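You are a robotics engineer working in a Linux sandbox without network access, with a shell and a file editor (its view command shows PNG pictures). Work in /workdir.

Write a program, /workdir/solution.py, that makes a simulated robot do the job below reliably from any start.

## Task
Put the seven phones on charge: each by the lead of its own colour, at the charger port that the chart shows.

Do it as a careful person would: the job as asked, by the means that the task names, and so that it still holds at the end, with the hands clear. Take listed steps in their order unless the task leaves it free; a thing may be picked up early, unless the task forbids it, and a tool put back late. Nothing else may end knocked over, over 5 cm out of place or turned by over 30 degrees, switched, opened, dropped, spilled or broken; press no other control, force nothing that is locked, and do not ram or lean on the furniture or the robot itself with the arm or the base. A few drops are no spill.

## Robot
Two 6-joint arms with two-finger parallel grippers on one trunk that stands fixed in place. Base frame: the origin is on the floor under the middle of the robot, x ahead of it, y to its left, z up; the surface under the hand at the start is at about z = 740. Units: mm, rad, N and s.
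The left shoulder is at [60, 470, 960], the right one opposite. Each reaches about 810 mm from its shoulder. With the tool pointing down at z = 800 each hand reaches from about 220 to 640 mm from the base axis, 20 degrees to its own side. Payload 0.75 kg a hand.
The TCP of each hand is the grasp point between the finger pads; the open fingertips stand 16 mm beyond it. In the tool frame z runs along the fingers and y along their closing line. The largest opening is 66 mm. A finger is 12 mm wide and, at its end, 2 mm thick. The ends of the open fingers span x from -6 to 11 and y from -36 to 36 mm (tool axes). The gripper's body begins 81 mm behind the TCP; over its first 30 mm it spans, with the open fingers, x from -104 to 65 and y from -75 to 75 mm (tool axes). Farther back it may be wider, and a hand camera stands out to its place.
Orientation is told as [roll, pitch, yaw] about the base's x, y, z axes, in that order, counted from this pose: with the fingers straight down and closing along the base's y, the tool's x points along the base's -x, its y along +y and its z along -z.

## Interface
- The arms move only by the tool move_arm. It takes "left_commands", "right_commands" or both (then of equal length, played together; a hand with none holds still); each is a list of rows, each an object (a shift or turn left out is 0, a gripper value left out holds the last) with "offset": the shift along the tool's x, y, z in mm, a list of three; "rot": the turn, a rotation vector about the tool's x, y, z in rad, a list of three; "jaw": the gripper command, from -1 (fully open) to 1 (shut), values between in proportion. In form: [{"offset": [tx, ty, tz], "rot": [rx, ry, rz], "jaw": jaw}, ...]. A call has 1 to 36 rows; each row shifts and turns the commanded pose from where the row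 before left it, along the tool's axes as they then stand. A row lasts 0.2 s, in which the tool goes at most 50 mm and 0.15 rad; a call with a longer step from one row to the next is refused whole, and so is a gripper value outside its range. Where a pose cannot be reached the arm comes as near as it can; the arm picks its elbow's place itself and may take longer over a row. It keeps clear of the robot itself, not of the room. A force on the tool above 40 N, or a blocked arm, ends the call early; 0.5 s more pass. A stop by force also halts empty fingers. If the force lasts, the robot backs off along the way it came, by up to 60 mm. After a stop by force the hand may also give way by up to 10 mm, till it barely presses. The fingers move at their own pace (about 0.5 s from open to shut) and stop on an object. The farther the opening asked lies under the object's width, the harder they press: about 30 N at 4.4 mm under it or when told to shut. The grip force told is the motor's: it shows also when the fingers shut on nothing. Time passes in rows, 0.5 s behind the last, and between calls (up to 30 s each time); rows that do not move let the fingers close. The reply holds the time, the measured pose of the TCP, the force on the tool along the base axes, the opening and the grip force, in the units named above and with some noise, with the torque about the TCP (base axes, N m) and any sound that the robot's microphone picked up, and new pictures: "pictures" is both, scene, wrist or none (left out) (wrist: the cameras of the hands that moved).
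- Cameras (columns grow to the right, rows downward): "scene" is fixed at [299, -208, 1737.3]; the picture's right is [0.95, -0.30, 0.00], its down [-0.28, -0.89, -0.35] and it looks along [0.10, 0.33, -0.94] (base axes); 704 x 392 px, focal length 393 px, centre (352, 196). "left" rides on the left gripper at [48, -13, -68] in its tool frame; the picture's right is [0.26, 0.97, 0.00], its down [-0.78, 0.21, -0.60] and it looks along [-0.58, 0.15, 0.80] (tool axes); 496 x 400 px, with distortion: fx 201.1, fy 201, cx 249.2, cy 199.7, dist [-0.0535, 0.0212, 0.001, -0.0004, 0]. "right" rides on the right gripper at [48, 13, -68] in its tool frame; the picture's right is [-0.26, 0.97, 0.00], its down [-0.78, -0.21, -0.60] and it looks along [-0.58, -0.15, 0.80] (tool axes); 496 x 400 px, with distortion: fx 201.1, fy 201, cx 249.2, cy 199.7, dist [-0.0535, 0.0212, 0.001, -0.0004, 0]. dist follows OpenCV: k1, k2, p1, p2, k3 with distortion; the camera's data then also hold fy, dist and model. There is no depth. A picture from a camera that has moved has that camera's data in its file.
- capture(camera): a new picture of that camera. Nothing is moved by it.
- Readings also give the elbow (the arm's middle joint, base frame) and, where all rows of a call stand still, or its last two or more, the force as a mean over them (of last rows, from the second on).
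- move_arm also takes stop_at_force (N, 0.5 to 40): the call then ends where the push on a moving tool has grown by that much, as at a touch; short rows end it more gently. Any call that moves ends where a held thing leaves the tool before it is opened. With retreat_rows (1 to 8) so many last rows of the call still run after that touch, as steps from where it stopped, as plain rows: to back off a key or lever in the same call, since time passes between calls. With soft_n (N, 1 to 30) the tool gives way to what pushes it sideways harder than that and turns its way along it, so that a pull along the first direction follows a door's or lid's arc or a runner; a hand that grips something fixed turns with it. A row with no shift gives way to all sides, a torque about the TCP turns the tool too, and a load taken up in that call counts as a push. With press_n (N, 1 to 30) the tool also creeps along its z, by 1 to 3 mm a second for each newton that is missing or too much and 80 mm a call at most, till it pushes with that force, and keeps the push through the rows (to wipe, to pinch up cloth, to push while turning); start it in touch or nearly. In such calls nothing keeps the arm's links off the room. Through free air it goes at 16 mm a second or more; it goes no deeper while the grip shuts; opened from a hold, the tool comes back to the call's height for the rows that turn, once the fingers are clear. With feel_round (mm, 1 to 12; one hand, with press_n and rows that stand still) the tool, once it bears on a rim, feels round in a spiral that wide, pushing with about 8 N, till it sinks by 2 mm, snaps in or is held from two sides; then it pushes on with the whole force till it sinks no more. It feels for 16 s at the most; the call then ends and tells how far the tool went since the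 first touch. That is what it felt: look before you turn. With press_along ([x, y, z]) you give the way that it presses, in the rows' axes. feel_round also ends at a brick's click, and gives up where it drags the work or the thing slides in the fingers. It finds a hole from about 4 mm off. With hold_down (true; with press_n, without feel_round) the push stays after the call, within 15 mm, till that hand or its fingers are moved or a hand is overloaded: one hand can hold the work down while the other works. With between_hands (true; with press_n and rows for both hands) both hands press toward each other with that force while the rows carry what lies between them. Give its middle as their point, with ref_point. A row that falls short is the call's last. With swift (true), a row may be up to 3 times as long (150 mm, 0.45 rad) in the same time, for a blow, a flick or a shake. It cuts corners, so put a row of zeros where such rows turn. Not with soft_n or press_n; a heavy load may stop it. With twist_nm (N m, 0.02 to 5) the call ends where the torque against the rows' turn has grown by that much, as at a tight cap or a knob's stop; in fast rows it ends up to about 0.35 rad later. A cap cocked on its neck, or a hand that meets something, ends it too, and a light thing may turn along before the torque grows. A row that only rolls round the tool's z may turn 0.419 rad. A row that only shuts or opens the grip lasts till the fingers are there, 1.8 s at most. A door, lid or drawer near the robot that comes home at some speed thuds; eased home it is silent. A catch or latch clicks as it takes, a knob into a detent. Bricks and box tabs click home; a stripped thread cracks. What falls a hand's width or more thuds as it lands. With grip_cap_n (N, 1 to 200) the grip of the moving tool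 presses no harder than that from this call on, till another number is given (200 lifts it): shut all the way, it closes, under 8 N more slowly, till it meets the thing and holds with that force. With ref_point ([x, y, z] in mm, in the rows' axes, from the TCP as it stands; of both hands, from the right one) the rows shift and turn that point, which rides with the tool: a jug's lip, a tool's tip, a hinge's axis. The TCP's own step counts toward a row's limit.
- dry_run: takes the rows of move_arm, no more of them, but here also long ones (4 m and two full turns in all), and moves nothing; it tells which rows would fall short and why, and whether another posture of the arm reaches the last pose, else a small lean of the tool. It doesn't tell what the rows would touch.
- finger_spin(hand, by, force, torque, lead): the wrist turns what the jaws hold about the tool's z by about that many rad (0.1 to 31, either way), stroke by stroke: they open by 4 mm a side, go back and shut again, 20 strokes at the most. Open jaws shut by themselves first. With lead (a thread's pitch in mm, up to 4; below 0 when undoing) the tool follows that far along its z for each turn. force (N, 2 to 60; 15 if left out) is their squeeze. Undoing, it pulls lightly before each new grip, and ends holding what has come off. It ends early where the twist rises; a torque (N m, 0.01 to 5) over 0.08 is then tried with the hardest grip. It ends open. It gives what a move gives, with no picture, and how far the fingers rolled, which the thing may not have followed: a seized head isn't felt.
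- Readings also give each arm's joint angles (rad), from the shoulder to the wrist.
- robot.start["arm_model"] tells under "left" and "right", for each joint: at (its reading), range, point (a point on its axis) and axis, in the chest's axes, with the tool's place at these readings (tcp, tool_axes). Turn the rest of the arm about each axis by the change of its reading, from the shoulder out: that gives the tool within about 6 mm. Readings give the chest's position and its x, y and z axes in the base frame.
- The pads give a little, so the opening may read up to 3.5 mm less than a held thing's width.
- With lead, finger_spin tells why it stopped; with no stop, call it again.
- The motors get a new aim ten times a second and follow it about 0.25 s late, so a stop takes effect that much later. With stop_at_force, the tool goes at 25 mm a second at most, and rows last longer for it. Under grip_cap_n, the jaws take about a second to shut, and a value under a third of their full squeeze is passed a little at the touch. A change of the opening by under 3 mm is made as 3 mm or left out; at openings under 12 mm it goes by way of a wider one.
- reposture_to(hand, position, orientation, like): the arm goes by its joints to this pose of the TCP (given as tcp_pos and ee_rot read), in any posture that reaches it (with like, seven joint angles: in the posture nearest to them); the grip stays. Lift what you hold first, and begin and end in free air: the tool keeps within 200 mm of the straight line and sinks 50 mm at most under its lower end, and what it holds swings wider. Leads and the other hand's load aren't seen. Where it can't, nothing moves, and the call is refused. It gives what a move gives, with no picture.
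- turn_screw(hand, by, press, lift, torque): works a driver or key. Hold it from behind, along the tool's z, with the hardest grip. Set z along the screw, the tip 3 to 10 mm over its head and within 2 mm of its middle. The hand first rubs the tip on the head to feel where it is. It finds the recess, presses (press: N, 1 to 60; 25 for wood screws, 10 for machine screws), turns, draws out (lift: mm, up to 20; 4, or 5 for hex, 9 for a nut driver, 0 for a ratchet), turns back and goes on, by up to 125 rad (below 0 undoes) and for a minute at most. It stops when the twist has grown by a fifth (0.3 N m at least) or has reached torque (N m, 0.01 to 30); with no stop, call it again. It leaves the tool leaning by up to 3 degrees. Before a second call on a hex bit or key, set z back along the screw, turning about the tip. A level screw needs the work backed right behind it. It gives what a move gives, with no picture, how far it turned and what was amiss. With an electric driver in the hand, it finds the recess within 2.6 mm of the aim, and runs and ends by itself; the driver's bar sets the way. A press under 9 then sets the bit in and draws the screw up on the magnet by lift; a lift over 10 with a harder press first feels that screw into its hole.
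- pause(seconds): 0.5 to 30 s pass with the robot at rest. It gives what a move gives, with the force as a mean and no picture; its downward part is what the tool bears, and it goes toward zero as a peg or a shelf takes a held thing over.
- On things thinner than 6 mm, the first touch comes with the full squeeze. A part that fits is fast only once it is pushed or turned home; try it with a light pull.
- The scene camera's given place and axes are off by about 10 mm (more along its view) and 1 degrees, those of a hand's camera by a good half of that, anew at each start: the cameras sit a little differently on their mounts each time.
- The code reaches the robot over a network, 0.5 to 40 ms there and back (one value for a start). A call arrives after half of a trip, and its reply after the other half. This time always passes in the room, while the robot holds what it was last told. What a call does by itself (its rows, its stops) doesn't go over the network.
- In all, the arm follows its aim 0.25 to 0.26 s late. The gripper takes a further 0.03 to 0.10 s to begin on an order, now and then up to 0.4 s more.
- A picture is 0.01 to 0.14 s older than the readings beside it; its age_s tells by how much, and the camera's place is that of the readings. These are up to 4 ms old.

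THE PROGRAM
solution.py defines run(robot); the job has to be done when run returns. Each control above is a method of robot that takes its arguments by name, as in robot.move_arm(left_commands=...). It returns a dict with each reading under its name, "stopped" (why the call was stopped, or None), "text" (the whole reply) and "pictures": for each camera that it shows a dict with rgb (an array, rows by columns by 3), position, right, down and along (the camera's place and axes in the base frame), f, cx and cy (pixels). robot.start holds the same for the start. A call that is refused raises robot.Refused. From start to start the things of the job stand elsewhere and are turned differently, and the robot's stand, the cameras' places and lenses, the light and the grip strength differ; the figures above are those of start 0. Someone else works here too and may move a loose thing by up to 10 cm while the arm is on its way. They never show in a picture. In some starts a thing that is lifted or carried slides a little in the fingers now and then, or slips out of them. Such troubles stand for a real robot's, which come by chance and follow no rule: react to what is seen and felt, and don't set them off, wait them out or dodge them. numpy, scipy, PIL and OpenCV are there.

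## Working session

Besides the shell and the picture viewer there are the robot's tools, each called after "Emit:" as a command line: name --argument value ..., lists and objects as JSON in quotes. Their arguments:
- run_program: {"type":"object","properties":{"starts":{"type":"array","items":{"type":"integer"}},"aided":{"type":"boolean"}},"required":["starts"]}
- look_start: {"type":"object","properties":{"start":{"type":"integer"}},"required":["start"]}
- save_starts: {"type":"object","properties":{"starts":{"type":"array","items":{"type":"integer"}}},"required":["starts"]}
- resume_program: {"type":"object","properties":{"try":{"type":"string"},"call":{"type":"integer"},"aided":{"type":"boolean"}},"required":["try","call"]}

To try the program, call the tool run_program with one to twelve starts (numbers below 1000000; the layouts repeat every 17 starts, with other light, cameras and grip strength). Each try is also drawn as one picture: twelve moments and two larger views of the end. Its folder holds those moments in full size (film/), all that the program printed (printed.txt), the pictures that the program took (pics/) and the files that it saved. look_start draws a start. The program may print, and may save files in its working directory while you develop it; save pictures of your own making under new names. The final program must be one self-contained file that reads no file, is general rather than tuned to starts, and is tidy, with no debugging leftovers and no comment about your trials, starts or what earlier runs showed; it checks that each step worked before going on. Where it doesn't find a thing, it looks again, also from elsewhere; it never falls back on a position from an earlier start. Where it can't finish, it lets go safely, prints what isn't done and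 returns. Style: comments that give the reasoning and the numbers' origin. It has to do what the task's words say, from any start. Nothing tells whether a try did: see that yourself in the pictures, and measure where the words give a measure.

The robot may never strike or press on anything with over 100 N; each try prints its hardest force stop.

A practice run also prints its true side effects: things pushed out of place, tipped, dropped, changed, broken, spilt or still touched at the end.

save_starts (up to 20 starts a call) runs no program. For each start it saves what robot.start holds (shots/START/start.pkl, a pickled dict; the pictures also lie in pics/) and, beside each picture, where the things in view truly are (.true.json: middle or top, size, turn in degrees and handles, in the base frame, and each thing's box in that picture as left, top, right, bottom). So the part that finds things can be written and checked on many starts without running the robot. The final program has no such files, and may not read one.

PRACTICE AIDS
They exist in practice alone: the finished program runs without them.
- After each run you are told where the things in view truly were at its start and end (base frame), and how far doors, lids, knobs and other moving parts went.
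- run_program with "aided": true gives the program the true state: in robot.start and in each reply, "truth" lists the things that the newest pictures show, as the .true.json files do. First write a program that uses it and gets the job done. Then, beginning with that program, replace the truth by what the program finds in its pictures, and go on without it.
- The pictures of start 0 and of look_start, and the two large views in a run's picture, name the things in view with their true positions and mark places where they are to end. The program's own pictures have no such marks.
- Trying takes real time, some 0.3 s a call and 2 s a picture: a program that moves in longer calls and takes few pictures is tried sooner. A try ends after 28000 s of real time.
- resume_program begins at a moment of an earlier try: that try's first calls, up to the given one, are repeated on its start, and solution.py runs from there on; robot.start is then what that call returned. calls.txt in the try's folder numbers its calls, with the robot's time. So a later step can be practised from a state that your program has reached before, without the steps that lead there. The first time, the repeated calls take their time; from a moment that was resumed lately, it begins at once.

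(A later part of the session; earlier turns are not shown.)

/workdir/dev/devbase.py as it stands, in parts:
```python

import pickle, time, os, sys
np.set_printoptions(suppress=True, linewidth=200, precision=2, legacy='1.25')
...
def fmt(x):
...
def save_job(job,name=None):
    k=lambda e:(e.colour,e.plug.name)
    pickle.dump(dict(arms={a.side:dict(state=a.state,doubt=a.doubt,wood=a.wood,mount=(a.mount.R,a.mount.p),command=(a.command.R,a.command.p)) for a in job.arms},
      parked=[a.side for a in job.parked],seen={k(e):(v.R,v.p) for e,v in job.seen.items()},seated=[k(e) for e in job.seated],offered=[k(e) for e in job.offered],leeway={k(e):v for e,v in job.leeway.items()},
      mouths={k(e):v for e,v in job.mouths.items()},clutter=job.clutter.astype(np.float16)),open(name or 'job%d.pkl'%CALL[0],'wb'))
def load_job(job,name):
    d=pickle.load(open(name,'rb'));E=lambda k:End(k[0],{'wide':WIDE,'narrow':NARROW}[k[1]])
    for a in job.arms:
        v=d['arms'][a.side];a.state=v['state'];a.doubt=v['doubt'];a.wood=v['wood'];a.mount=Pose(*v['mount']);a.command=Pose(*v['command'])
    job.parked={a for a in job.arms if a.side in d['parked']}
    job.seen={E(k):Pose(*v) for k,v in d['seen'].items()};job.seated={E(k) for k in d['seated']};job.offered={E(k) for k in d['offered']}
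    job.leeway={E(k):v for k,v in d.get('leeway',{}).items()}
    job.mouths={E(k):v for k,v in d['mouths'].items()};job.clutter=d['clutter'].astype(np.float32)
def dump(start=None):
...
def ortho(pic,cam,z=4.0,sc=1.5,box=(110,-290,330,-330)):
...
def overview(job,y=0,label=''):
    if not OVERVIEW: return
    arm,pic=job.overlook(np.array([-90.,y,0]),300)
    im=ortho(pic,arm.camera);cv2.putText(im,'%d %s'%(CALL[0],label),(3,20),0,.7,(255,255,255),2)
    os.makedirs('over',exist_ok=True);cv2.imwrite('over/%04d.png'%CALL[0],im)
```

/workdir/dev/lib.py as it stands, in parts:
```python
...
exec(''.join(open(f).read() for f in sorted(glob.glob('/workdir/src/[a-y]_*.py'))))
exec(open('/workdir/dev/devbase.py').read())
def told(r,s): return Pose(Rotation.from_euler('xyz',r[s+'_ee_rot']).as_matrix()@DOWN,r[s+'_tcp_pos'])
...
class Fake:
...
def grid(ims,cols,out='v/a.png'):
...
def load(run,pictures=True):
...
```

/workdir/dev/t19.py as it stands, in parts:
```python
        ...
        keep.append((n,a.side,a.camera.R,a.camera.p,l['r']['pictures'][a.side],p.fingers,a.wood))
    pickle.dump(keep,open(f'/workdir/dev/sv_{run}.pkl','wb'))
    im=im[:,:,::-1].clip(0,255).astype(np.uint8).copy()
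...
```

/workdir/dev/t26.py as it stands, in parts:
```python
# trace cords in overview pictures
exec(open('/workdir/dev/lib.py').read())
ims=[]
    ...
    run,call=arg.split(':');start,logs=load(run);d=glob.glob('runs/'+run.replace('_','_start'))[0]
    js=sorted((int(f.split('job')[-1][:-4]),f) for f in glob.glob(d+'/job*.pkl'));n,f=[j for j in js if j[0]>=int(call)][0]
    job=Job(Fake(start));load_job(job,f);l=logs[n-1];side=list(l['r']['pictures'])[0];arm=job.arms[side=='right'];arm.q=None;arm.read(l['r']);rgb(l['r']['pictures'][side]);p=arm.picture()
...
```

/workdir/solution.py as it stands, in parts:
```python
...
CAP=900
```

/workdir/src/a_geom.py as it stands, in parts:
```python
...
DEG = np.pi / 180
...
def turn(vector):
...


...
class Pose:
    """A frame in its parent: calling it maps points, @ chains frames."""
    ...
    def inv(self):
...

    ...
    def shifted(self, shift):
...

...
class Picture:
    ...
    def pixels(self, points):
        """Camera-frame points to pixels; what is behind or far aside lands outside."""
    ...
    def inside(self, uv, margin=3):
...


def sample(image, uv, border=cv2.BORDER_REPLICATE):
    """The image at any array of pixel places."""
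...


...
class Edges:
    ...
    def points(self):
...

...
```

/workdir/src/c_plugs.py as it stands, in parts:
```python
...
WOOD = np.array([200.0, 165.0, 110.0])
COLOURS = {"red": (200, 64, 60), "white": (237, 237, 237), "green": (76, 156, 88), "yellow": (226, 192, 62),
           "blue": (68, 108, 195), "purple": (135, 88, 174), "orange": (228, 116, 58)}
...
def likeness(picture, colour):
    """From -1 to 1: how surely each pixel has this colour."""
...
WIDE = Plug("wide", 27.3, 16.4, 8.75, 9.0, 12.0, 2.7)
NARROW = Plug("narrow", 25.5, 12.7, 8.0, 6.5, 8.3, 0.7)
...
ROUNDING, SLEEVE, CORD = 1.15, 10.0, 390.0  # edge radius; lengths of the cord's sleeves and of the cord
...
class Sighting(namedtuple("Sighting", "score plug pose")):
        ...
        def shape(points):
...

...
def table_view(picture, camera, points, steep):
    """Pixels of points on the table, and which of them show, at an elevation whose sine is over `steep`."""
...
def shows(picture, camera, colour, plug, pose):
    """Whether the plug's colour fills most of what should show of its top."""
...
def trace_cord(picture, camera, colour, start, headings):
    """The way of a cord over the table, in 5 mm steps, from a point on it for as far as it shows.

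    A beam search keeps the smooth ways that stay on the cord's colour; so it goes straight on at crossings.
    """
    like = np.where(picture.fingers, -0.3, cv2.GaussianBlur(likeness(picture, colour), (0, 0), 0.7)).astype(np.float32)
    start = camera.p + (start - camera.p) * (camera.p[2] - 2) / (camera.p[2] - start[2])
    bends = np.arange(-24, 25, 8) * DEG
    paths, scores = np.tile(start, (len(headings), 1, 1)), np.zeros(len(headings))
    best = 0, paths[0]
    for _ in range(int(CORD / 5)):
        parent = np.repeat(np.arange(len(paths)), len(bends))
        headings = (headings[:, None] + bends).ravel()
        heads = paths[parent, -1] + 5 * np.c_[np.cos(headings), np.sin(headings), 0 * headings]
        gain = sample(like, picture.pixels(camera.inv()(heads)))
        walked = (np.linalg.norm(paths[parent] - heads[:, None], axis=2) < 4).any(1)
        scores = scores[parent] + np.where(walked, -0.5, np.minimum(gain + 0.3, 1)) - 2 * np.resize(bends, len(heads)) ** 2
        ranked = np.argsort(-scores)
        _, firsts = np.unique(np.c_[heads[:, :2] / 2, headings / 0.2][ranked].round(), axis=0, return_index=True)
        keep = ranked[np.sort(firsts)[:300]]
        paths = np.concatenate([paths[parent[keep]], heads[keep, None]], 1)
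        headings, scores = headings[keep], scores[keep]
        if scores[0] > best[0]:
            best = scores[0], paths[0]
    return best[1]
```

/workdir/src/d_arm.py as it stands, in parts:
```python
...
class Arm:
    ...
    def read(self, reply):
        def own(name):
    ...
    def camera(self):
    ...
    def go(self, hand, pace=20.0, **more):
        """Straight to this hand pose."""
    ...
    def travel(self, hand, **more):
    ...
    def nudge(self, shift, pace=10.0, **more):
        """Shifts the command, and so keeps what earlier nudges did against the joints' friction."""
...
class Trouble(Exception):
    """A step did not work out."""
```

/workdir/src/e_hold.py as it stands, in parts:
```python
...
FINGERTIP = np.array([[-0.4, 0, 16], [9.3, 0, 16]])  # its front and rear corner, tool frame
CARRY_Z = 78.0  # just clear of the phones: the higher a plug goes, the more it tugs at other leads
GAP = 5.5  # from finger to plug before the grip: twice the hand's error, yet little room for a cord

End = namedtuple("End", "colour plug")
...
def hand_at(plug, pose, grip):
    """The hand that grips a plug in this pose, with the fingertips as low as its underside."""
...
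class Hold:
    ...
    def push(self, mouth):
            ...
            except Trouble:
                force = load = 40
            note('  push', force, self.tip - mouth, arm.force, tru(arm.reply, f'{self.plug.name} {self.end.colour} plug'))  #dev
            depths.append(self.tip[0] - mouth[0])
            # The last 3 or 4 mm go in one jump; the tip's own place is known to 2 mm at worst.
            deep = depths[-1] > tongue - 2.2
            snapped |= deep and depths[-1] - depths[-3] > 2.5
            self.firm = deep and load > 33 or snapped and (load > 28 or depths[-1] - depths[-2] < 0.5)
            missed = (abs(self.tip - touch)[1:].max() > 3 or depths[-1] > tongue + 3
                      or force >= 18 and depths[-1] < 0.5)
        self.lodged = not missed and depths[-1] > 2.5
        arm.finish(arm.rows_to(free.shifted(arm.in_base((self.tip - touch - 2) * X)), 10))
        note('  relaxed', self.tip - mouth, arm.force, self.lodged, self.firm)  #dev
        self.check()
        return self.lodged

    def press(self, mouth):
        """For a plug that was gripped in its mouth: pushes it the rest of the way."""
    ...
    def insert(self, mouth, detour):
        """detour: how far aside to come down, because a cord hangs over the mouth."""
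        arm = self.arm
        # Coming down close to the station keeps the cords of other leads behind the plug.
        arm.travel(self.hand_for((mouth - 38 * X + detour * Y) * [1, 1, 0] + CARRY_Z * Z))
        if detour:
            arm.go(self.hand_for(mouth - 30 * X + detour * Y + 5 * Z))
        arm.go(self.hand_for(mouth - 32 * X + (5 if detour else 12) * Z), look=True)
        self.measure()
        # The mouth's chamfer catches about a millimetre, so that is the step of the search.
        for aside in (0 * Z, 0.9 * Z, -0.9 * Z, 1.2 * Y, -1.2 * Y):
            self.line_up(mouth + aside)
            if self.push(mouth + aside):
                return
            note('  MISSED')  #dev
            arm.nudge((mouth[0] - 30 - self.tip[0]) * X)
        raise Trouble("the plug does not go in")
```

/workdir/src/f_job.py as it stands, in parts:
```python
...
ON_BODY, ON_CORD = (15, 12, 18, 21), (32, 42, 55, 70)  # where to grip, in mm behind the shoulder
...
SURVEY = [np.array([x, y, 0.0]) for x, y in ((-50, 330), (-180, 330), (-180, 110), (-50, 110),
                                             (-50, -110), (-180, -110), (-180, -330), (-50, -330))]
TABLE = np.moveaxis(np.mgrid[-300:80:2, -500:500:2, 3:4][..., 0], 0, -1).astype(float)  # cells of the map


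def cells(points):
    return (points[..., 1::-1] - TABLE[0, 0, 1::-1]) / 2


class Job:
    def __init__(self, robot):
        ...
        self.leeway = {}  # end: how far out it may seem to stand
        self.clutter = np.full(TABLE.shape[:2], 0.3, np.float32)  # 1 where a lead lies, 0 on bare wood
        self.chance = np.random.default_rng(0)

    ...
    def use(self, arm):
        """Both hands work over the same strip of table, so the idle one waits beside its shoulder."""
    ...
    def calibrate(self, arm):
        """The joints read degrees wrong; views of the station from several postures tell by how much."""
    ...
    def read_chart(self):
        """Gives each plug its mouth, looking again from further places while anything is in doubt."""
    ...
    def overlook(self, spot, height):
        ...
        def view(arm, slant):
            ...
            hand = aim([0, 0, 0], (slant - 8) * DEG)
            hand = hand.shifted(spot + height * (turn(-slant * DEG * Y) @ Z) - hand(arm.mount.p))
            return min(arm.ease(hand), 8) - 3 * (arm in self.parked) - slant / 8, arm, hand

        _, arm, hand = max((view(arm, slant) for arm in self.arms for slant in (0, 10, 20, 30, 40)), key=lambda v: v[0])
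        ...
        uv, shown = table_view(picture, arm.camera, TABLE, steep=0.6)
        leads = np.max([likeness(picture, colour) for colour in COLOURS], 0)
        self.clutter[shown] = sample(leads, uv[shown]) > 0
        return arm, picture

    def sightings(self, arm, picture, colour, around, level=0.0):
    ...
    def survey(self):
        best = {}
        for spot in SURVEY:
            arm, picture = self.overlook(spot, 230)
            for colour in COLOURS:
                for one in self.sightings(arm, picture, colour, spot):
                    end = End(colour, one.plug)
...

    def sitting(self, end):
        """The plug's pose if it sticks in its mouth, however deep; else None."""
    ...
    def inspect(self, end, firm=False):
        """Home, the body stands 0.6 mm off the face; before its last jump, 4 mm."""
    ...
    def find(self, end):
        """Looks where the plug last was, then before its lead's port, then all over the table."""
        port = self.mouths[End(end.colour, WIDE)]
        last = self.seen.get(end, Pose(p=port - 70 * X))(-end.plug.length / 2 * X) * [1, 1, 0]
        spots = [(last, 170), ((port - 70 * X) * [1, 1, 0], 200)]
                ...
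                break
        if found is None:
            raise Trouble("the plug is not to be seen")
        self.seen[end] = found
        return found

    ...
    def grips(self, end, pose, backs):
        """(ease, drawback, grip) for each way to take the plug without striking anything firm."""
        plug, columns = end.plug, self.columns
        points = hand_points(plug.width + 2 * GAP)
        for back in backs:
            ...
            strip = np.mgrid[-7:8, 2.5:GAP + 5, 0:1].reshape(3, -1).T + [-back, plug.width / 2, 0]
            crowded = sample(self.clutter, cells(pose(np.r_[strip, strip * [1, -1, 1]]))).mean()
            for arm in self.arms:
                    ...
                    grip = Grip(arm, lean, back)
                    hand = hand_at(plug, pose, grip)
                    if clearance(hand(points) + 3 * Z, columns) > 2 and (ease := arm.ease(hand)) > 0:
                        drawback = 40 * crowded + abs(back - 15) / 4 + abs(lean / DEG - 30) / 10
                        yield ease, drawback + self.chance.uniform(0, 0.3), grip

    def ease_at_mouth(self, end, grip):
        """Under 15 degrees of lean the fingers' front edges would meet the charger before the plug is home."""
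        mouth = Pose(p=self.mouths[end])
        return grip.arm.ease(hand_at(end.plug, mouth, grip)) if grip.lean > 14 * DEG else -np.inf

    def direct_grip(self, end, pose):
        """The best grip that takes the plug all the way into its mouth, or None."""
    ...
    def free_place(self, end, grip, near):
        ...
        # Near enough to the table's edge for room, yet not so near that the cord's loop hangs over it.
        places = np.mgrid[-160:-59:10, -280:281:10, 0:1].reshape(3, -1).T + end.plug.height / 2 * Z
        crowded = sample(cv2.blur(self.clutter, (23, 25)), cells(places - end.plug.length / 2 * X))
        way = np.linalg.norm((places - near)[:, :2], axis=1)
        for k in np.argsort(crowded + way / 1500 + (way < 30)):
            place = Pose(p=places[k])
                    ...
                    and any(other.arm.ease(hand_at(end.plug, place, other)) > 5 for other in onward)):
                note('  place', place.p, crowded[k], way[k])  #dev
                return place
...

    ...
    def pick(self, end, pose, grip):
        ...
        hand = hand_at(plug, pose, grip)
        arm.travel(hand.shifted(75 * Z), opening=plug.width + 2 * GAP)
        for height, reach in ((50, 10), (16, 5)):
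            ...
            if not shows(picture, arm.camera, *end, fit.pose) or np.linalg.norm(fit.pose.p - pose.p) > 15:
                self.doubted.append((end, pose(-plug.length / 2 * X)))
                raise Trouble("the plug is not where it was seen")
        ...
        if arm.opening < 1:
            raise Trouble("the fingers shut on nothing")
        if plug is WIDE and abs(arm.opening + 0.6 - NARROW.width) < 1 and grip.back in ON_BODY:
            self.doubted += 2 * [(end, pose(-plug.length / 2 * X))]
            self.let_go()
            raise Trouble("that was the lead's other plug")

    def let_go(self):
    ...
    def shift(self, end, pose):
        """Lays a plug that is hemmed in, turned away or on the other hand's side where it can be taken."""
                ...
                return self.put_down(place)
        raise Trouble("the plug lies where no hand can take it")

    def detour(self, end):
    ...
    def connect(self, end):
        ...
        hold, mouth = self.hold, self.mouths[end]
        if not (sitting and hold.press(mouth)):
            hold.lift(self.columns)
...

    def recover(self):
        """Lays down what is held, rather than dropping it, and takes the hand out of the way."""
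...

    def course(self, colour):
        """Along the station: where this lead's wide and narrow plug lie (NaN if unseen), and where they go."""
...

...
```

View /workdir/v/a.png

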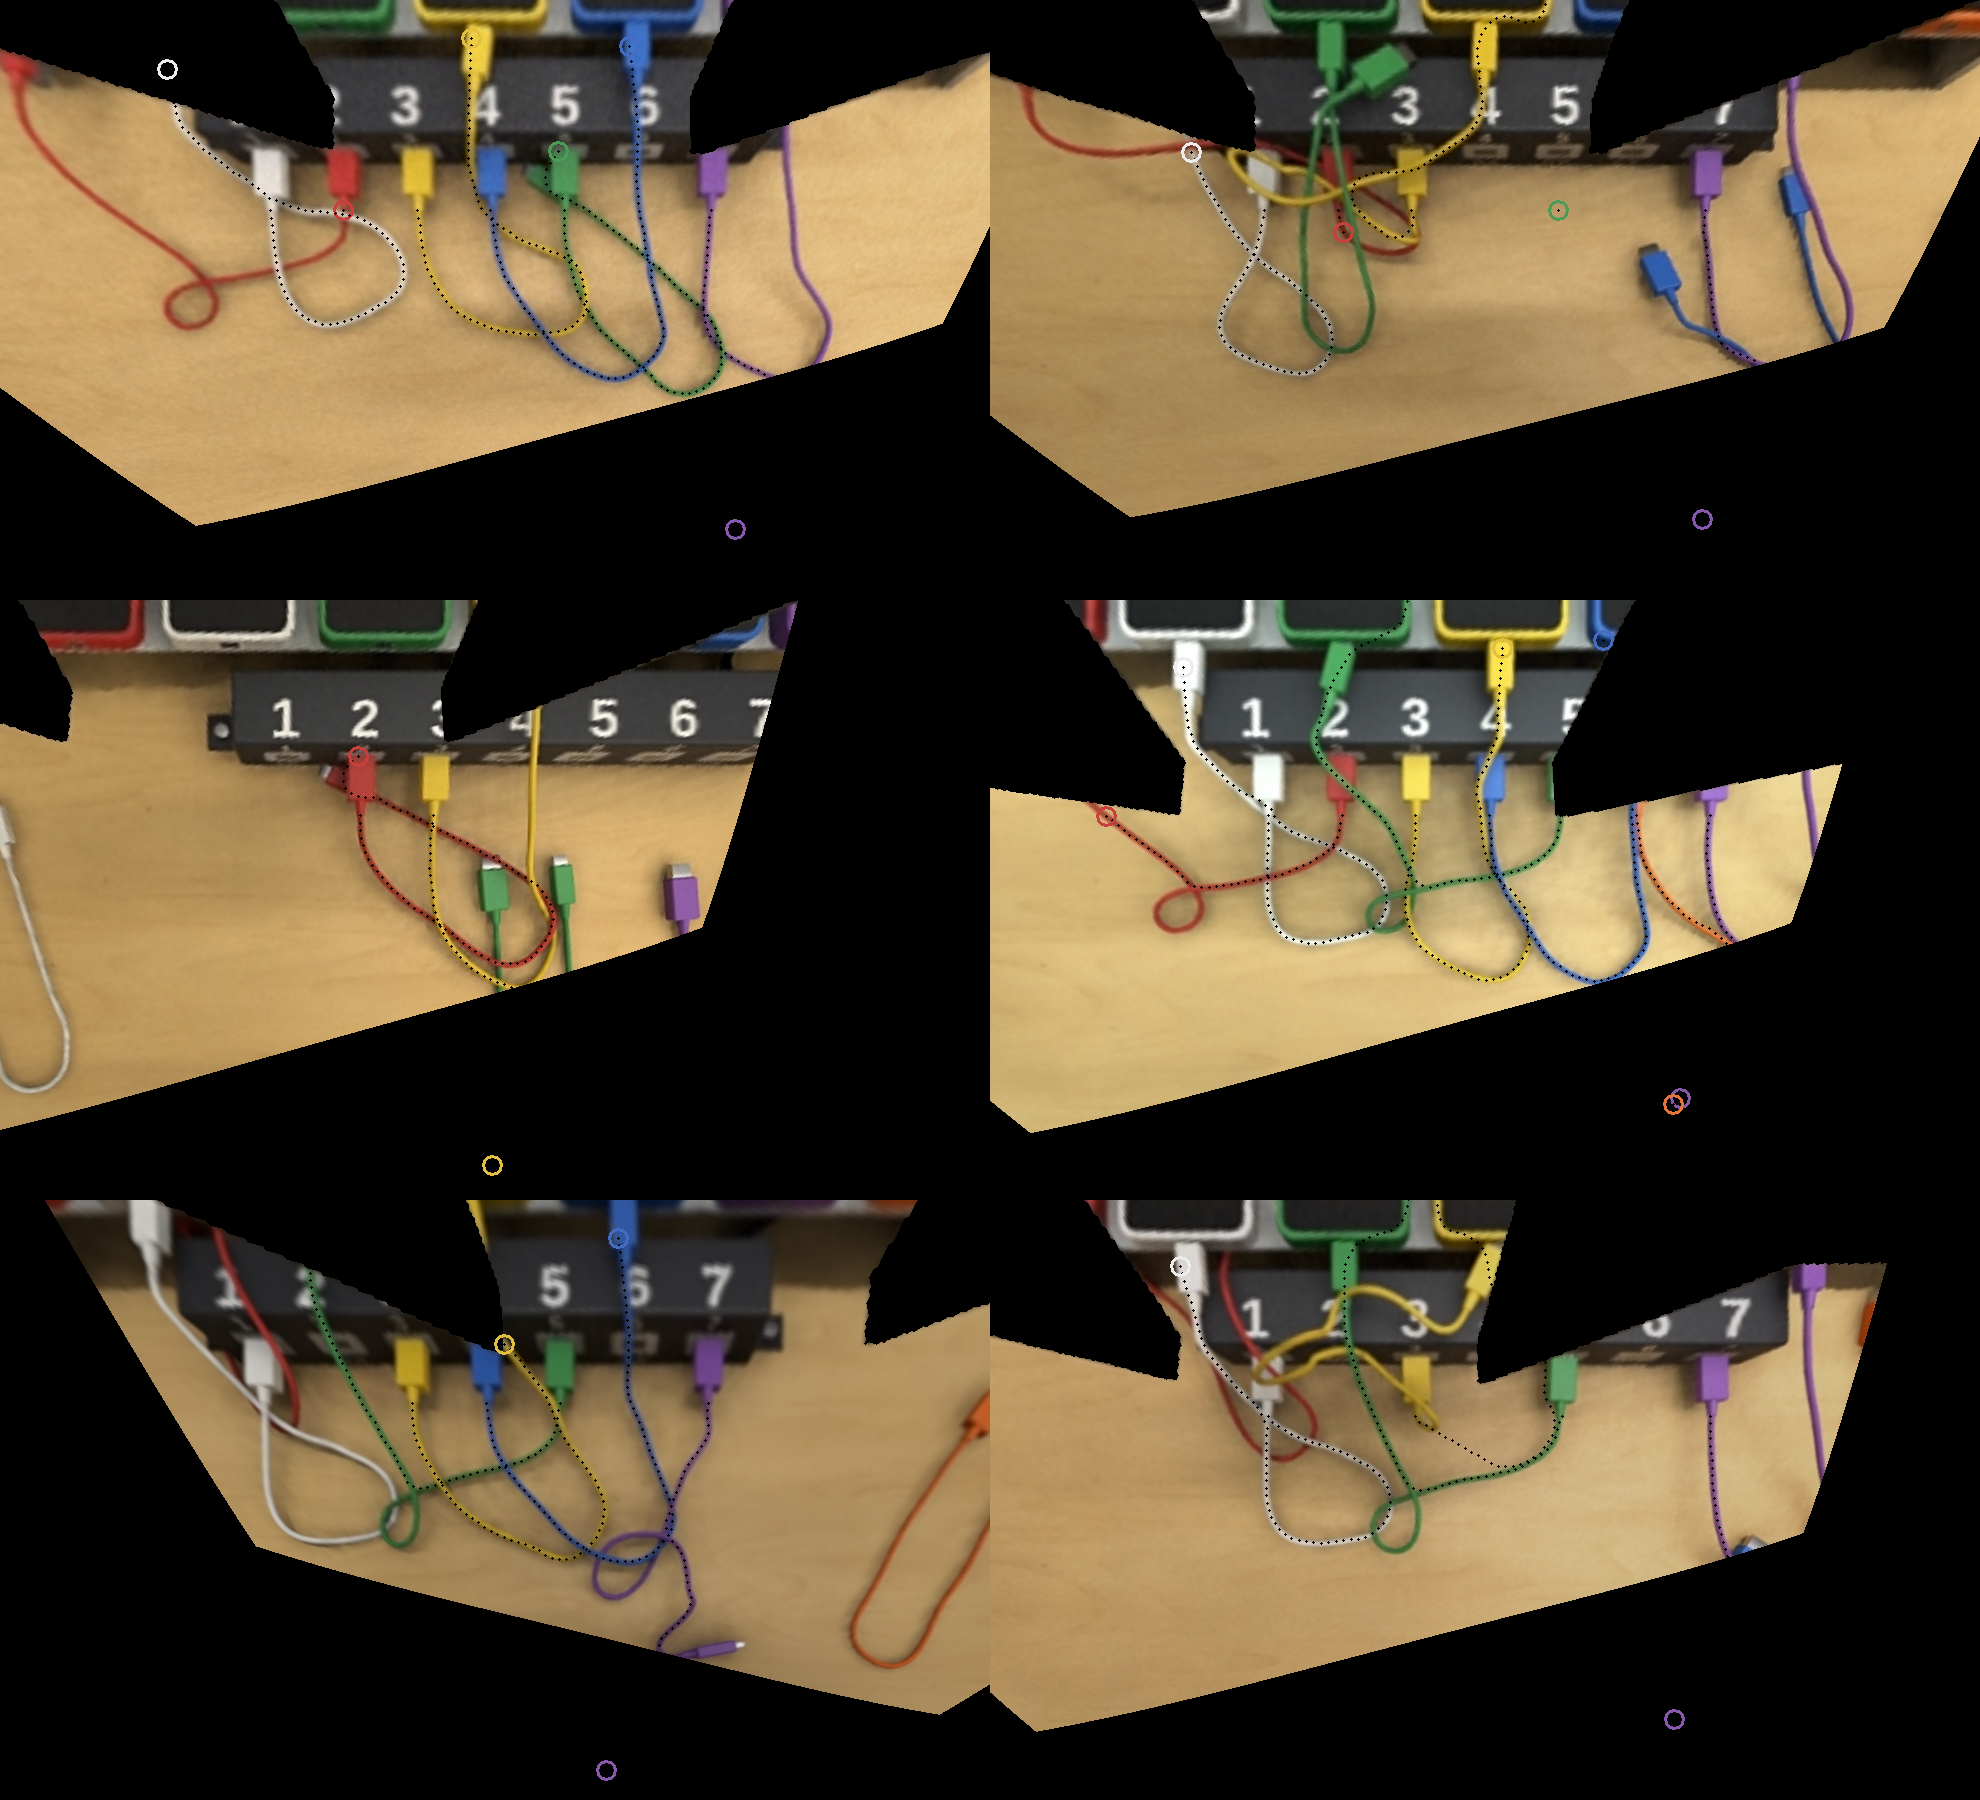

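```bash
cd /workdir; python - <<'E'
s=open('src/c_plugs.py').read()
s=s.replace('''    like = np.where(picture.fingers, -0.3, cv2.GaussianBlur(likeness(picture, colour), (0, 0), 0.7)).astype(np.float32)
    start = camera''','''    # A step on the cord gains 1, one beside it loses 0.7, and one out of sight loses little.
    gains = np.where(picture.fingers, -0.1, np.minimum(likeness(picture, colour) + 0.3, 1)).astype(np.float32)
    gains[[0, -1]] = gains[:, [0, -1]] = -0.1
    start = camera''')
s=s.replace('''        gain = sample(like, picture.pixels(camera.inv()(heads)))
        walked = (np.linalg.norm(paths[parent] - heads[:, None], axis=2) < 4).any(1)
        scores = scores[parent] + np.where(walked, -0.5, np.minimum(gain + 0.3, 1)) - 2 * np.resize(bends, len(heads)) ** 2
''','''        walked = (np.linalg.norm(paths[parent] - heads[:, None], axis=2) < 4).any(1)
        gain = np.where(walked, -0.5, sample(gains, picture.pixels(camera.inv()(heads))))
        scores = scores[parent] + gain - 2 * np.resize(bends, len(heads)) ** 2
''')
open('src/c_plugs.py','w').write(s)

s=open('src/e_hold.py').read()
s=s.replace("depths[-1] > tongue + 3\n","depths[-1] > tongue + 4.5\n")
s=s.replace("for aside in (0 * Z, 0.9 * Z, -0.9 * Z, 1.2 * Y, -1.2 * Y):","for aside in (0 * Z, Z, -Z, 2 * Z, 1.2 * Y, -1.2 * Y, -2 * Z):")
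open('src/e_hold.py','w').write(s)

s=open('src/f_job.py').read()
a=s.index("    def course(self, colour):")
s=s[:a]+'''    # ---- choosing what comes next

    def loose(self, colour):
        return [end for end in ends_of(colour) if end not in self.seated]

    def course(self, colour):
        """Along the station: where this lead's wide and narrow plug lie, and where they go."""
        goals = [self.mouths[end][1] for end in ends_of(colour)]
        return [self.seen[end].p[1] if end in self.seen else goal for end, goal in zip(ends_of(colour), goals)] + goals

    def snare(self, colour, end, places):
        """How much trouble a lead, once plugged in, makes for a plug whose middle lies at these places."""
        wide, narrow, port, phone = self.course(colour)
        x, y = places[..., 0], places[..., 1]
        hidden = 4.0 * (abs(y - port) < 24) * (x > -60) * (end != End(colour, WIDE))  # under the wide plug
        if end.colour == colour:
            return hidden
        low, high = sorted((port, phone))
        # The loop reaches 160 mm out. Where the ends swap sides it twists, and tapers to a shorter curl.
        twisted = (wide - narrow) * (port - phone) < 0
        reach = 160 - twisted * (high - low) / 3
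        taper, curl = twisted * np.clip((x + 40) / (40 - reach), 0, 1), phone + 0.35 * (port - phone)
        outside = np.max([low + (curl - low) * taper - y, y - high - (curl - high) * taper, -reach - x], 0)
        # A plug inside the loop takes it along when lifted, and the farther it goes the harder that pulls.
        goals = self.course(end.colour)[2:]
        beyond = max(low - self.mouths[end][1], self.mouths[end][1] - high, 0)
        pull = 1 + beyond / (16 if reach < 130 else 40) + 4 * (min(goals) < low and max(goals) > high)
        return hidden + np.clip(1 - outside / 35, 0, 1) * pull

    def covering(self, colour, end):
        """From 0 to 1: how near to this plug the other lead crosses or touches the plug's own."""
        zone = np.mgrid[-140:10:2, -14:15:2, 0:1].T
        near = np.clip((zone[..., 0] + 140) / 100, 0, 1)
        found = sample(self.leads[colour], cells(self.seen[end](zone))) > 0.5
        return np.sort(near * found, None)[-8:].mean()

    def hindrance(self, first, later):
        """How much trouble it makes to plug in one lead while another still lies on the table."""
        wide, narrow, port, phone = self.course(first)
        cost = 0.3 * (abs(phone - self.course(later)[2]) < 20)  # its cord would hang over the other's port
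        for end in self.seen.keys() - self.seated:
            middle = middle_of(end, self.seen[end])
            if end.colour == first:
                cost += 3 * self.covering(later, end)  # lifting it would throw the other lead about
            elif end.colour == later:
                swept = (middle[1] - (wide + narrow) / 2) * (middle[1] - (port + phone) / 2) < 0
                cost += min(self.snare(first, end, middle), 2 * WORTH_MOVING) + 0.35 * swept
        return cost

    def first_of(self, colours):
        """The first lead of the order in which these get least in each other's way."""
        cost = {pair: self.hindrance(*pair) for pair in permutations(colours, 2)}
        order = min(permutations(colours), key=lambda order: sum(cost[pair] for pair in combinations(order, 2)))
        note('order', *order, sum(cost[pair] for pair in combinations(order, 2)), [(a[0] + b[0], round(float(cost[a, b]), 1)) for a, b in combinations(order, 2) if cost[a, b] > 0.5])  #dev
        return order[0]

    def make_room(self, colour):
        """Moves loose plugs from where this lead would bury them."""
        for end in [end for other in COLOURS for end in self.loose(other) if end in self.seen]:
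            if end not in self.offered and self.snare(colour, end, middle_of(end, self.seen[end])) > WORTH_MOVING:
                if not any(self.covering(other, end) > 0.8 for other in COLOURS if other != end.colour):
                    note('===== room', end.colour, end.plug.name)  #dev
                    self.attempt(self.clear, end)

    def clear(self, end):
        self.shift(end, self.find(end))

    def attempt(self, action, end):
        """Does one thing to one plug, and tidies up if it goes wrong. Returns whether it went well."""
        try:
            action(end)
            return True
        except Trouble as trouble:
            note('TROUBLE', trouble)  #dev
            print(f"The {end.plug.name} {end.colour} plug: {trouble}.")
            self.recover()
            return False

    def plug_in(self, colour):
        """Both ends go in one after the other, before other leads can bury the second."""
        self.current = colour
        self.make_room(colour)
        wide, narrow, port, phone = self.course(colour)
        # Carried past its own lead's other plug, a plug twists the loop. Where that can't be
        # helped the wide one goes first, so that the phone's cord ends up on top of it.
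        swap = (wide - narrow) * (port - narrow) < 0 < (wide - narrow) * (port - phone)
        for end in ends_of(colour)[::-1 if swap else 1]:
            mishaps = 0
            for _ in range(6):
                if end in self.seated or CALL[0] > CAP: break  #dev
                #final if end in self.seated:
                #final     break
                save_job(self); note('=====', end.colour, end.plug.name, time.process_time())  #dev
                mishaps += not self.attempt(self.connect, end)
                if mishaps > 1 or end in self.lost:
                    mishaps = 0
                    save_job(self); note('===== tug', end.colour, end.plug.name)  #dev
                    self.attempt(self.tug, end)
            overview(self, self.mouths[end][1] * .5, end.colour + ' ' + end.plug.name)  #dev

    def prepare(self):
        for arm in self.arms[::-1]:
            self.calibrate(arm)
        self.read_chart()

    def work(self):
        failures = Counter()
        # Seven turns do it if all goes well; the rest are for plugs that come out again.
        for _ in range(24):
            save_job(self); note('===== survey', time.process_time())  #dev
            if any(map(self.loose, COLOURS)):
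                self.survey()
            else:
                # Later leads may have tugged at earlier ones.
                for end in sorted(self.offered, key=lambda end: self.mouths[end][1]):
                    self.inspect(end)
            waiting = [colour for colour in COLOURS if self.loose(colour) and failures[colour] < 3]
            if not waiting:
                return
            if CALL[0] > CAP: return  #dev
            colour = self.first_of([c for c in waiting if failures[c] == min(failures[c] for c in waiting)])
            self.plug_in(colour)
            failures[colour] += bool(self.loose(colour))
'''
s=s.replace('''def cells(points):
    return (points[..., 1::-1] - TABLE[0, 0, 1::-1]) / 2
''','''WORTH_MOVING = 2.5  # trouble that outweighs laying a plug elsewhere first; lifting one out of a loop counts 1


def cells(points):
    return (points[..., 1::-1] - TABLE[0, 0, 1::-1]) / 2


def ends_of(colour):
    return [End(colour, WIDE), End(colour, NARROW)]


def middle_of(end, pose):
    return pose(-end.plug.length / 2 * X)
''').replace("cells of the map\n\n\nWORTH","cells of the map\nWORTH")
s=s.replace('''        self.clutter = np.full(TABLE.shape[:2], 0.3, np.float32)  # 1 where a lead lies, 0 on bare wood
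''','''        self.lost = set()  # ends that cannot be seen, or not be taken where they lie
        self.current = None  # the lead whose turn it is
        # Maps: 1 where the lead lies, 0 where it does not, 0.3 where the table has not been seen.
        self.leads = {colour: np.full(TABLE.shape[:2], 0.3, np.float32) for colour in COLOURS}
''')
s=s.replace('''            hand = hand.shifted(spot + height * (turn(-slant * DEG * Y) @ Z) - hand(arm.mount.p))
''','''            hand = hand.shifted(spot + height * (turn(-slant * DEG * Y) @ Z) - hand(arm.mount.p))
            hand = hand.shifted(max(ROAM_Z - hand(FINGERTIP)[:, 2].min(), 0) * Z)
''')
s=s.replace('''        leads = np.max([likeness(picture, colour) for colour in COLOURS], 0)
        self.clutter[shown] = sample(leads, uv[shown]) > 0
        return arm, picture
''','''        for colour, cover in self.leads.items():
            cover[shown] = sample(likeness(picture, colour), uv[shown]) > 0
        return arm, picture

    @property
    def clutter(self):
        return np.max(list(self.leads.values()), 0)
''')
s=s.replace('''        best = {}
        for spot in SURVEY:
            arm, picture = self.overlook(spot, 230)
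            for colour in COLOURS:
                for one in''','''        """Maps the leads, finds the loose plugs, and sees whether the others are still in."""
        best, there = {}, set()
        for spot in SURVEY:
            arm, picture = self.overlook(spot, 230)
            mosaic(arm, picture, spot is SURVEY[0], spot is SURVEY[-1])  #dev
            there |= {end for end in self.seated if shows(picture, arm.camera, *end, Pose(p=self.mouths[end]))}
            for colour in filter(self.loose, COLOURS):
                for one in''')
s=s.replace('''        for end in best: note('  seen\'''','''        for end in sorted(self.seated - there):
            self.inspect(end)
        for end in best: note('  seen\'''')
s=s.replace('''        last = self.seen.get(end, Pose(p=port - 70 * X))(-end.plug.length / 2 * X) * [1, 1, 0]''','''        last = middle_of(end, self.seen.get(end, Pose(p=port - 70 * X))) * [1, 1, 0]''')
s=s.replace('''        if found is None:
            raise''','''        if found is None:
            self.lost.add(end)
            raise''')
s=s.replace('''        raise Trouble("the plug lies where no hand can take it")
''','''        self.lost.add(end)
        raise Trouble("the plug lies where no hand can take it")

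    def tug(self, end):
        """Drags a hidden or hemmed-in plug out by its cord."""
        self.lost.discard(end)
        other, = set(ends_of(end.colour)) - {end}
        known = Pose(p=self.mouths[other]) if other in self.offered else self.seen.get(other)
        lying = TABLE[self.leads[end.colour] > 0.5]
        if not len(lying):
            raise Trouble("its cord is not to be seen")
        arm, picture = self.overlook(np.r_[self.chance.uniform(-170, -130), np.median(lying[:, 1]), 0], 240)
        way = []
        if known:
            way = trace_cord(picture, arm.camera, end.colour, known(-(other.plug.length + SLEEVE) * X),
                             known.heading + np.arange(160, 201, 10) * DEG)
        if len(way) < 25:
            way = trace_cord(picture, arm.camera, end.colour, self.chance.choice(lying), np.arange(0, 360, 10) * DEG)
        traced(picture, arm.camera, way)  #dev
        # The nearer to the lost end the grip, the more slack is left toward the other one.
        options = []
        for k in range(max(len(way) // 2, 2), len(way) - 2, 2):
            along = way[k + 2] - way[k - 2]
            pose = Pose(turn(np.arctan(along[1] / (along[0] or 1e-9)) * Z), way[k]) @ Pose(p=ON_CORD[0] * X)
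            goal = Pose(p=np.r_[max(pose.p[0] - 110, -200), pose.p[1], 2])
            options += [(min(ease, 8) - drawback + k / 2, pose, goal, grip)
                        for ease, drawback, grip in self.grips(end, pose, ON_CORD[:1])
                        if grip.arm.ease(hand_at(end.plug, goal, grip)) > 0]
        if not options:
            raise Trouble("its cord lies where no hand can take it")
        _, pose, goal, grip = max(options, key=lambda option: option[0])
        note('  tug', len(way), pose.p, pose.heading / DEG, goal.p, grip.arm.side, grip.lean / DEG)  #dev
        self.use(grip.arm).travel(hand_at(end.plug, pose, grip).shifted(ROAM_Z * Z), opening=end.plug.width + 2 * GAP)
        grip.arm.go(hand_at(end.plug, pose, grip).shifted(16 * Z))
        self.grasp(end, pose, grip)
        grip.arm.nudge(10 * Z)
        grip.arm.go(hand_at(end.plug, goal, grip).shifted(8 * Z), pace=10)
        self.seen[end] = goal.shifted(40 * X)
        self.let_go()
''')
s=s.replace('''        arm.travel(hand.shifted(75 * Z), opening''','''        arm.travel(hand.shifted(ROAM_Z * Z), opening''')
s=s.replace('''                hand = hand_at(plug, pose, grip)
        for height, gain''','''                hand = hand_at(plug, pose, grip)
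        self.grasp(end, pose, grip)
        if plug is WIDE and abs(arm.opening + 0.6 - NARROW.width) < 1 and grip.back in ON_BODY:
            self.doubted += 2 * [(end, middle_of(end, pose))]
            self.let_go()
            raise Trouble("that was the lead's other plug")

    def grasp(self, end, pose, grip):
        """From just above: down in short steps, each correcting the last, and shut."""
        arm, hand = grip.arm, hand_at(end.plug, pose, grip)
        for height, gain''')
s=s.replace('''            raise Trouble("the fingers shut on nothing")
        if plug is WIDE and abs(arm.opening + 0.6 - NARROW.width) < 1 and grip.back in ON_BODY:
            self.doubted += 2 * [(end, pose(-plug.length / 2 * X))]
            self.let_go()
            raise Trouble("that was the lead's other plug")
''','''            raise Trouble("the fingers shut on nothing")
''')
s=s.replace("self.doubted.append((end, pose(-plug.length / 2 * X)))","self.doubted.append((end, middle_of(end, pose)))")
s=s.replace('''        plug, columns = end.plug, self.columns
''','''        plug, columns, clutter = end.plug, self.columns, self.clutter
''').replace("crowded = sample(self.clutter, cells(pose(np.r_","crowded = sample(clutter, cells(pose(np.r_")
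s=s.replace('''        places = np.mgrid[-160:-59:10, -280:281:10, 0:1].reshape(3, -1).T + end.plug.height / 2 * Z
        crowded = sample(cv2.blur(self.clutter, (23, 25)), cells(places - end.plug.length / 2 * X))
        way = np.linalg.norm((places - near)[:, :2], axis=1)
        for k in np.argsort(crowded + way / 1500 + (way < 30)):''','''        places = np.mgrid[-180:-49:10, -320:321:10, 0:1].reshape(3, -1).T + end.plug.height / 2 * Z
        middles = places - end.plug.length / 2 * X
        crowded = sample(cv2.blur(self.clutter, (23, 25)), cells(middles))
        way = np.linalg.norm((places - near)[:, :2], axis=1)
        # Leads whose turn is yet to come may well come after this plug's.
        snared = sum(self.snare(colour, end, middles) * (0.2 if self.loose(colour) and colour != self.current else 1)
                     for colour in COLOURS)
        for k in np.argsort(12 * crowded + snared + way / 120 + 10 * (way < 30)):''')
s=s.replace("note('  place', place.p, crowded[k], way[k])","note('  place', place.p, crowded[k], snared[k], way[k])")
s=s.replace('''        if not (sitting and hold.press(mouth)):''','''        # One that stands out by more than its last jump has jammed, and is set in anew.
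        if not (sitting and mouth[0] - sitting.p[0] < 4.8 and hold.press(mouth)):''')
open('src/f_job.py','w').write(s)

s=open('src/e_hold.py').read()
s=s.replace('''GAP = 5.5 ''','''ROAM_Z = 85.0  # for empty fingertips: over the phones and the cords that hang from them
GAP = 5.5 ''')
open('src/e_hold.py','w').write(s)

s=open('dev/devbase.py').read()
s=s.replace("clutter=job.clutter.astype(np.float16))","current=job.current,leads={c:(10*v).astype(np.uint8) for c,v in job.leads.items()})")
s=s.replace("job.clutter=d['clutter'].astype(np.float32)","job.current=d.get('current');job.leads={c:(v/10).astype(np.float32) for c,v in d.get('leads',job.leads).items()}")
s=s.replace("open(name or 'job%d.pkl'%CALL[0],'wb'))","gzip.open(name or 'job%d.pkl'%CALL[0],'wb',1))").replace("d=pickle.load(open(name,'rb'));","d=pickle.load((gzip.open if open(name,'rb').read(2)==b'\\x1f\\x8b' else open)(name,'rb'));").replace("import pickle, time, os, sys","import pickle, time, os, sys, gzip")
s=s.replace("job.overlook(np.array([-90.,y,0]),300)","job.overlook(np.array([-150.,y,0]),300)")
s+='''MOS={}
def mosaic(arm,p,first,last):
    x,y=np.meshgrid(np.arange(110,-290,-1.),np.arange(450,-450,-1.),indexing='ij');P=np.stack([x,y,np.full_like(x,3)],-1)
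    if first: MOS.update(im=np.zeros(x.shape+(3,),np.float32),best=np.zeros(x.shape))
    uv=p.pixels(arm.camera.inv()(P));ok=p.inside(uv)&(sample(p.fingers,uv)==0)
    q=ok/np.linalg.norm(P-arm.camera.p,axis=-1);m=q>MOS['best'];MOS['im'][m]=sample(p.balanced,uv)[m];MOS['best'][m]=q[m]
    if last:
        im=MOS['im'][:,:,::-1].clip(0,255).astype(np.uint8).copy();cv2.putText(im,str(CALL[0]),(3,390),0,.8,(255,255,255),2)
        os.makedirs('mos',exist_ok=True);cv2.imwrite('mos/%04d.png'%CALL[0],im)
def traced(pic,cam,way):
    im=ortho(pic,cam,2).copy();cv2.putText(im,'%d trace'%CALL[0],(3,20),0,.7,(255,255,255),2)
    for q in way: cv2.circle(im,(int((330-q[1])*1.5),int((110-q[0])*1.5)),1,(0,0,0),-1)
    os.makedirs('over',exist_ok=True);cv2.imwrite('over/%04d.png'%CALL[0],im)
'''
open('dev/devbase.py','w').write(s)
E
cat > dev/t27.py <<'E'
# offline planning on cached survey views
exec(open('/workdir/dev/lib.py').read())
def mosaic(*a): pass
def note(*a):
    if a[0]!='  seen': print(*[fmt(x) for x in a])
out=[]
for run in sys.argv[1:]:
    d=glob.glob('runs/'+run.replace('_','_start'))[0];start=pickle.load(open('shots/%d/start.pkl'%(int(run.split('_')[1])%17),'rb'))
    js=sorted((int(f.split('job')[-1][:-4]),f) for f in glob.glob(d+'/job*.pkl'))
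    job=Job(Fake(start));load_job(job,js[0][1]);job.leads={c:np.full(TABLE.shape[:2],.3,np.float32) for c in COLOURS};old=dict(job.seen);job.seen={}
    V=pickle.load(open(f'dev/sv_{run}.pkl','rb'))[-8:]
    class A: pass
    def overlook(spot,h):
        n,side,R,p,data,fingers,wood=V.pop(0);pic=Picture(data);pic.fingers=fingers;pic.balanced=(pic.rgb*WOOD/wood).astype(np.float32);a=A();a.camera=Pose(R,p)
        uv, shown = table_view(pic, a.camera, TABLE, steep=0.6)
        for colour, cover in job.leads.items(): cover[shown] = sample(likeness(pic, colour), uv[shown]) > 0
        return a,pic
    job.overlook=overlook;t=time.time();job.survey();print(run,len(job.seen),'%.1f s'%(time.time()-t),[(e.colour,e.plug.name,np.linalg.norm(old[e].p-job.seen[e].p).round()) for e in old if e in job.seen and np.linalg.norm(old[e].p-job.seen[e].p)>2],[e for e in old if e not in job.seen])
    print(' cover',[(e.colour,e.plug.name[0],c,round(float(job.covering(c,e)),1)) for e in job.seen for c in COLOURS if c!=e.colour and job.covering(c,e)>.25])
    job.first_of(list(COLOURS))
    im=np.zeros(TABLE.shape,np.uint8)+60
    for c in COLOURS: im[job.leads[c]>.5]=COLOURS[c][::-1]
    out.append(cv2.resize(im[::-1,::-1],None,fx=1.9,fy=1.9,interpolation=0))
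grid(out,2)
E
python dev/t27.py 020_0 020_1 020_2 020_3 020_4 020_5 020_6 020_8
```

```text
Traceback (most recent call last):
  File "/workdir/dev/t27.py", line 18, in <module>
    job.overlook=overlook;t=time.time();job.survey();print(run,len(job.seen),'%.1f s'%(time.time()-t),[(e.colour,e.plug.name,np.linalg.norm(old[e].p-job.seen[e].p).round()) for e in old if e in job.seen and np.linalg.norm(old[e].p-job.seen[e].p)>2],[e for e in old if e not in job.seen])
                                        ~~~~~~~~~~^^
  File "<string>", line 1293, in survey
  File "/workdir/dev/t27.py", line 14, in overlook
    n,side,R,p,data,fingers,wood=V.pop(0);pic=Picture(data);pic.fingers=fingers;pic.balanced=(pic.rgb*WOOD/wood).astype(np.float32);a=A();a.camera=Pose(R,p)
                                 ~~~~~^^^
IndexError: pop from empty list
```

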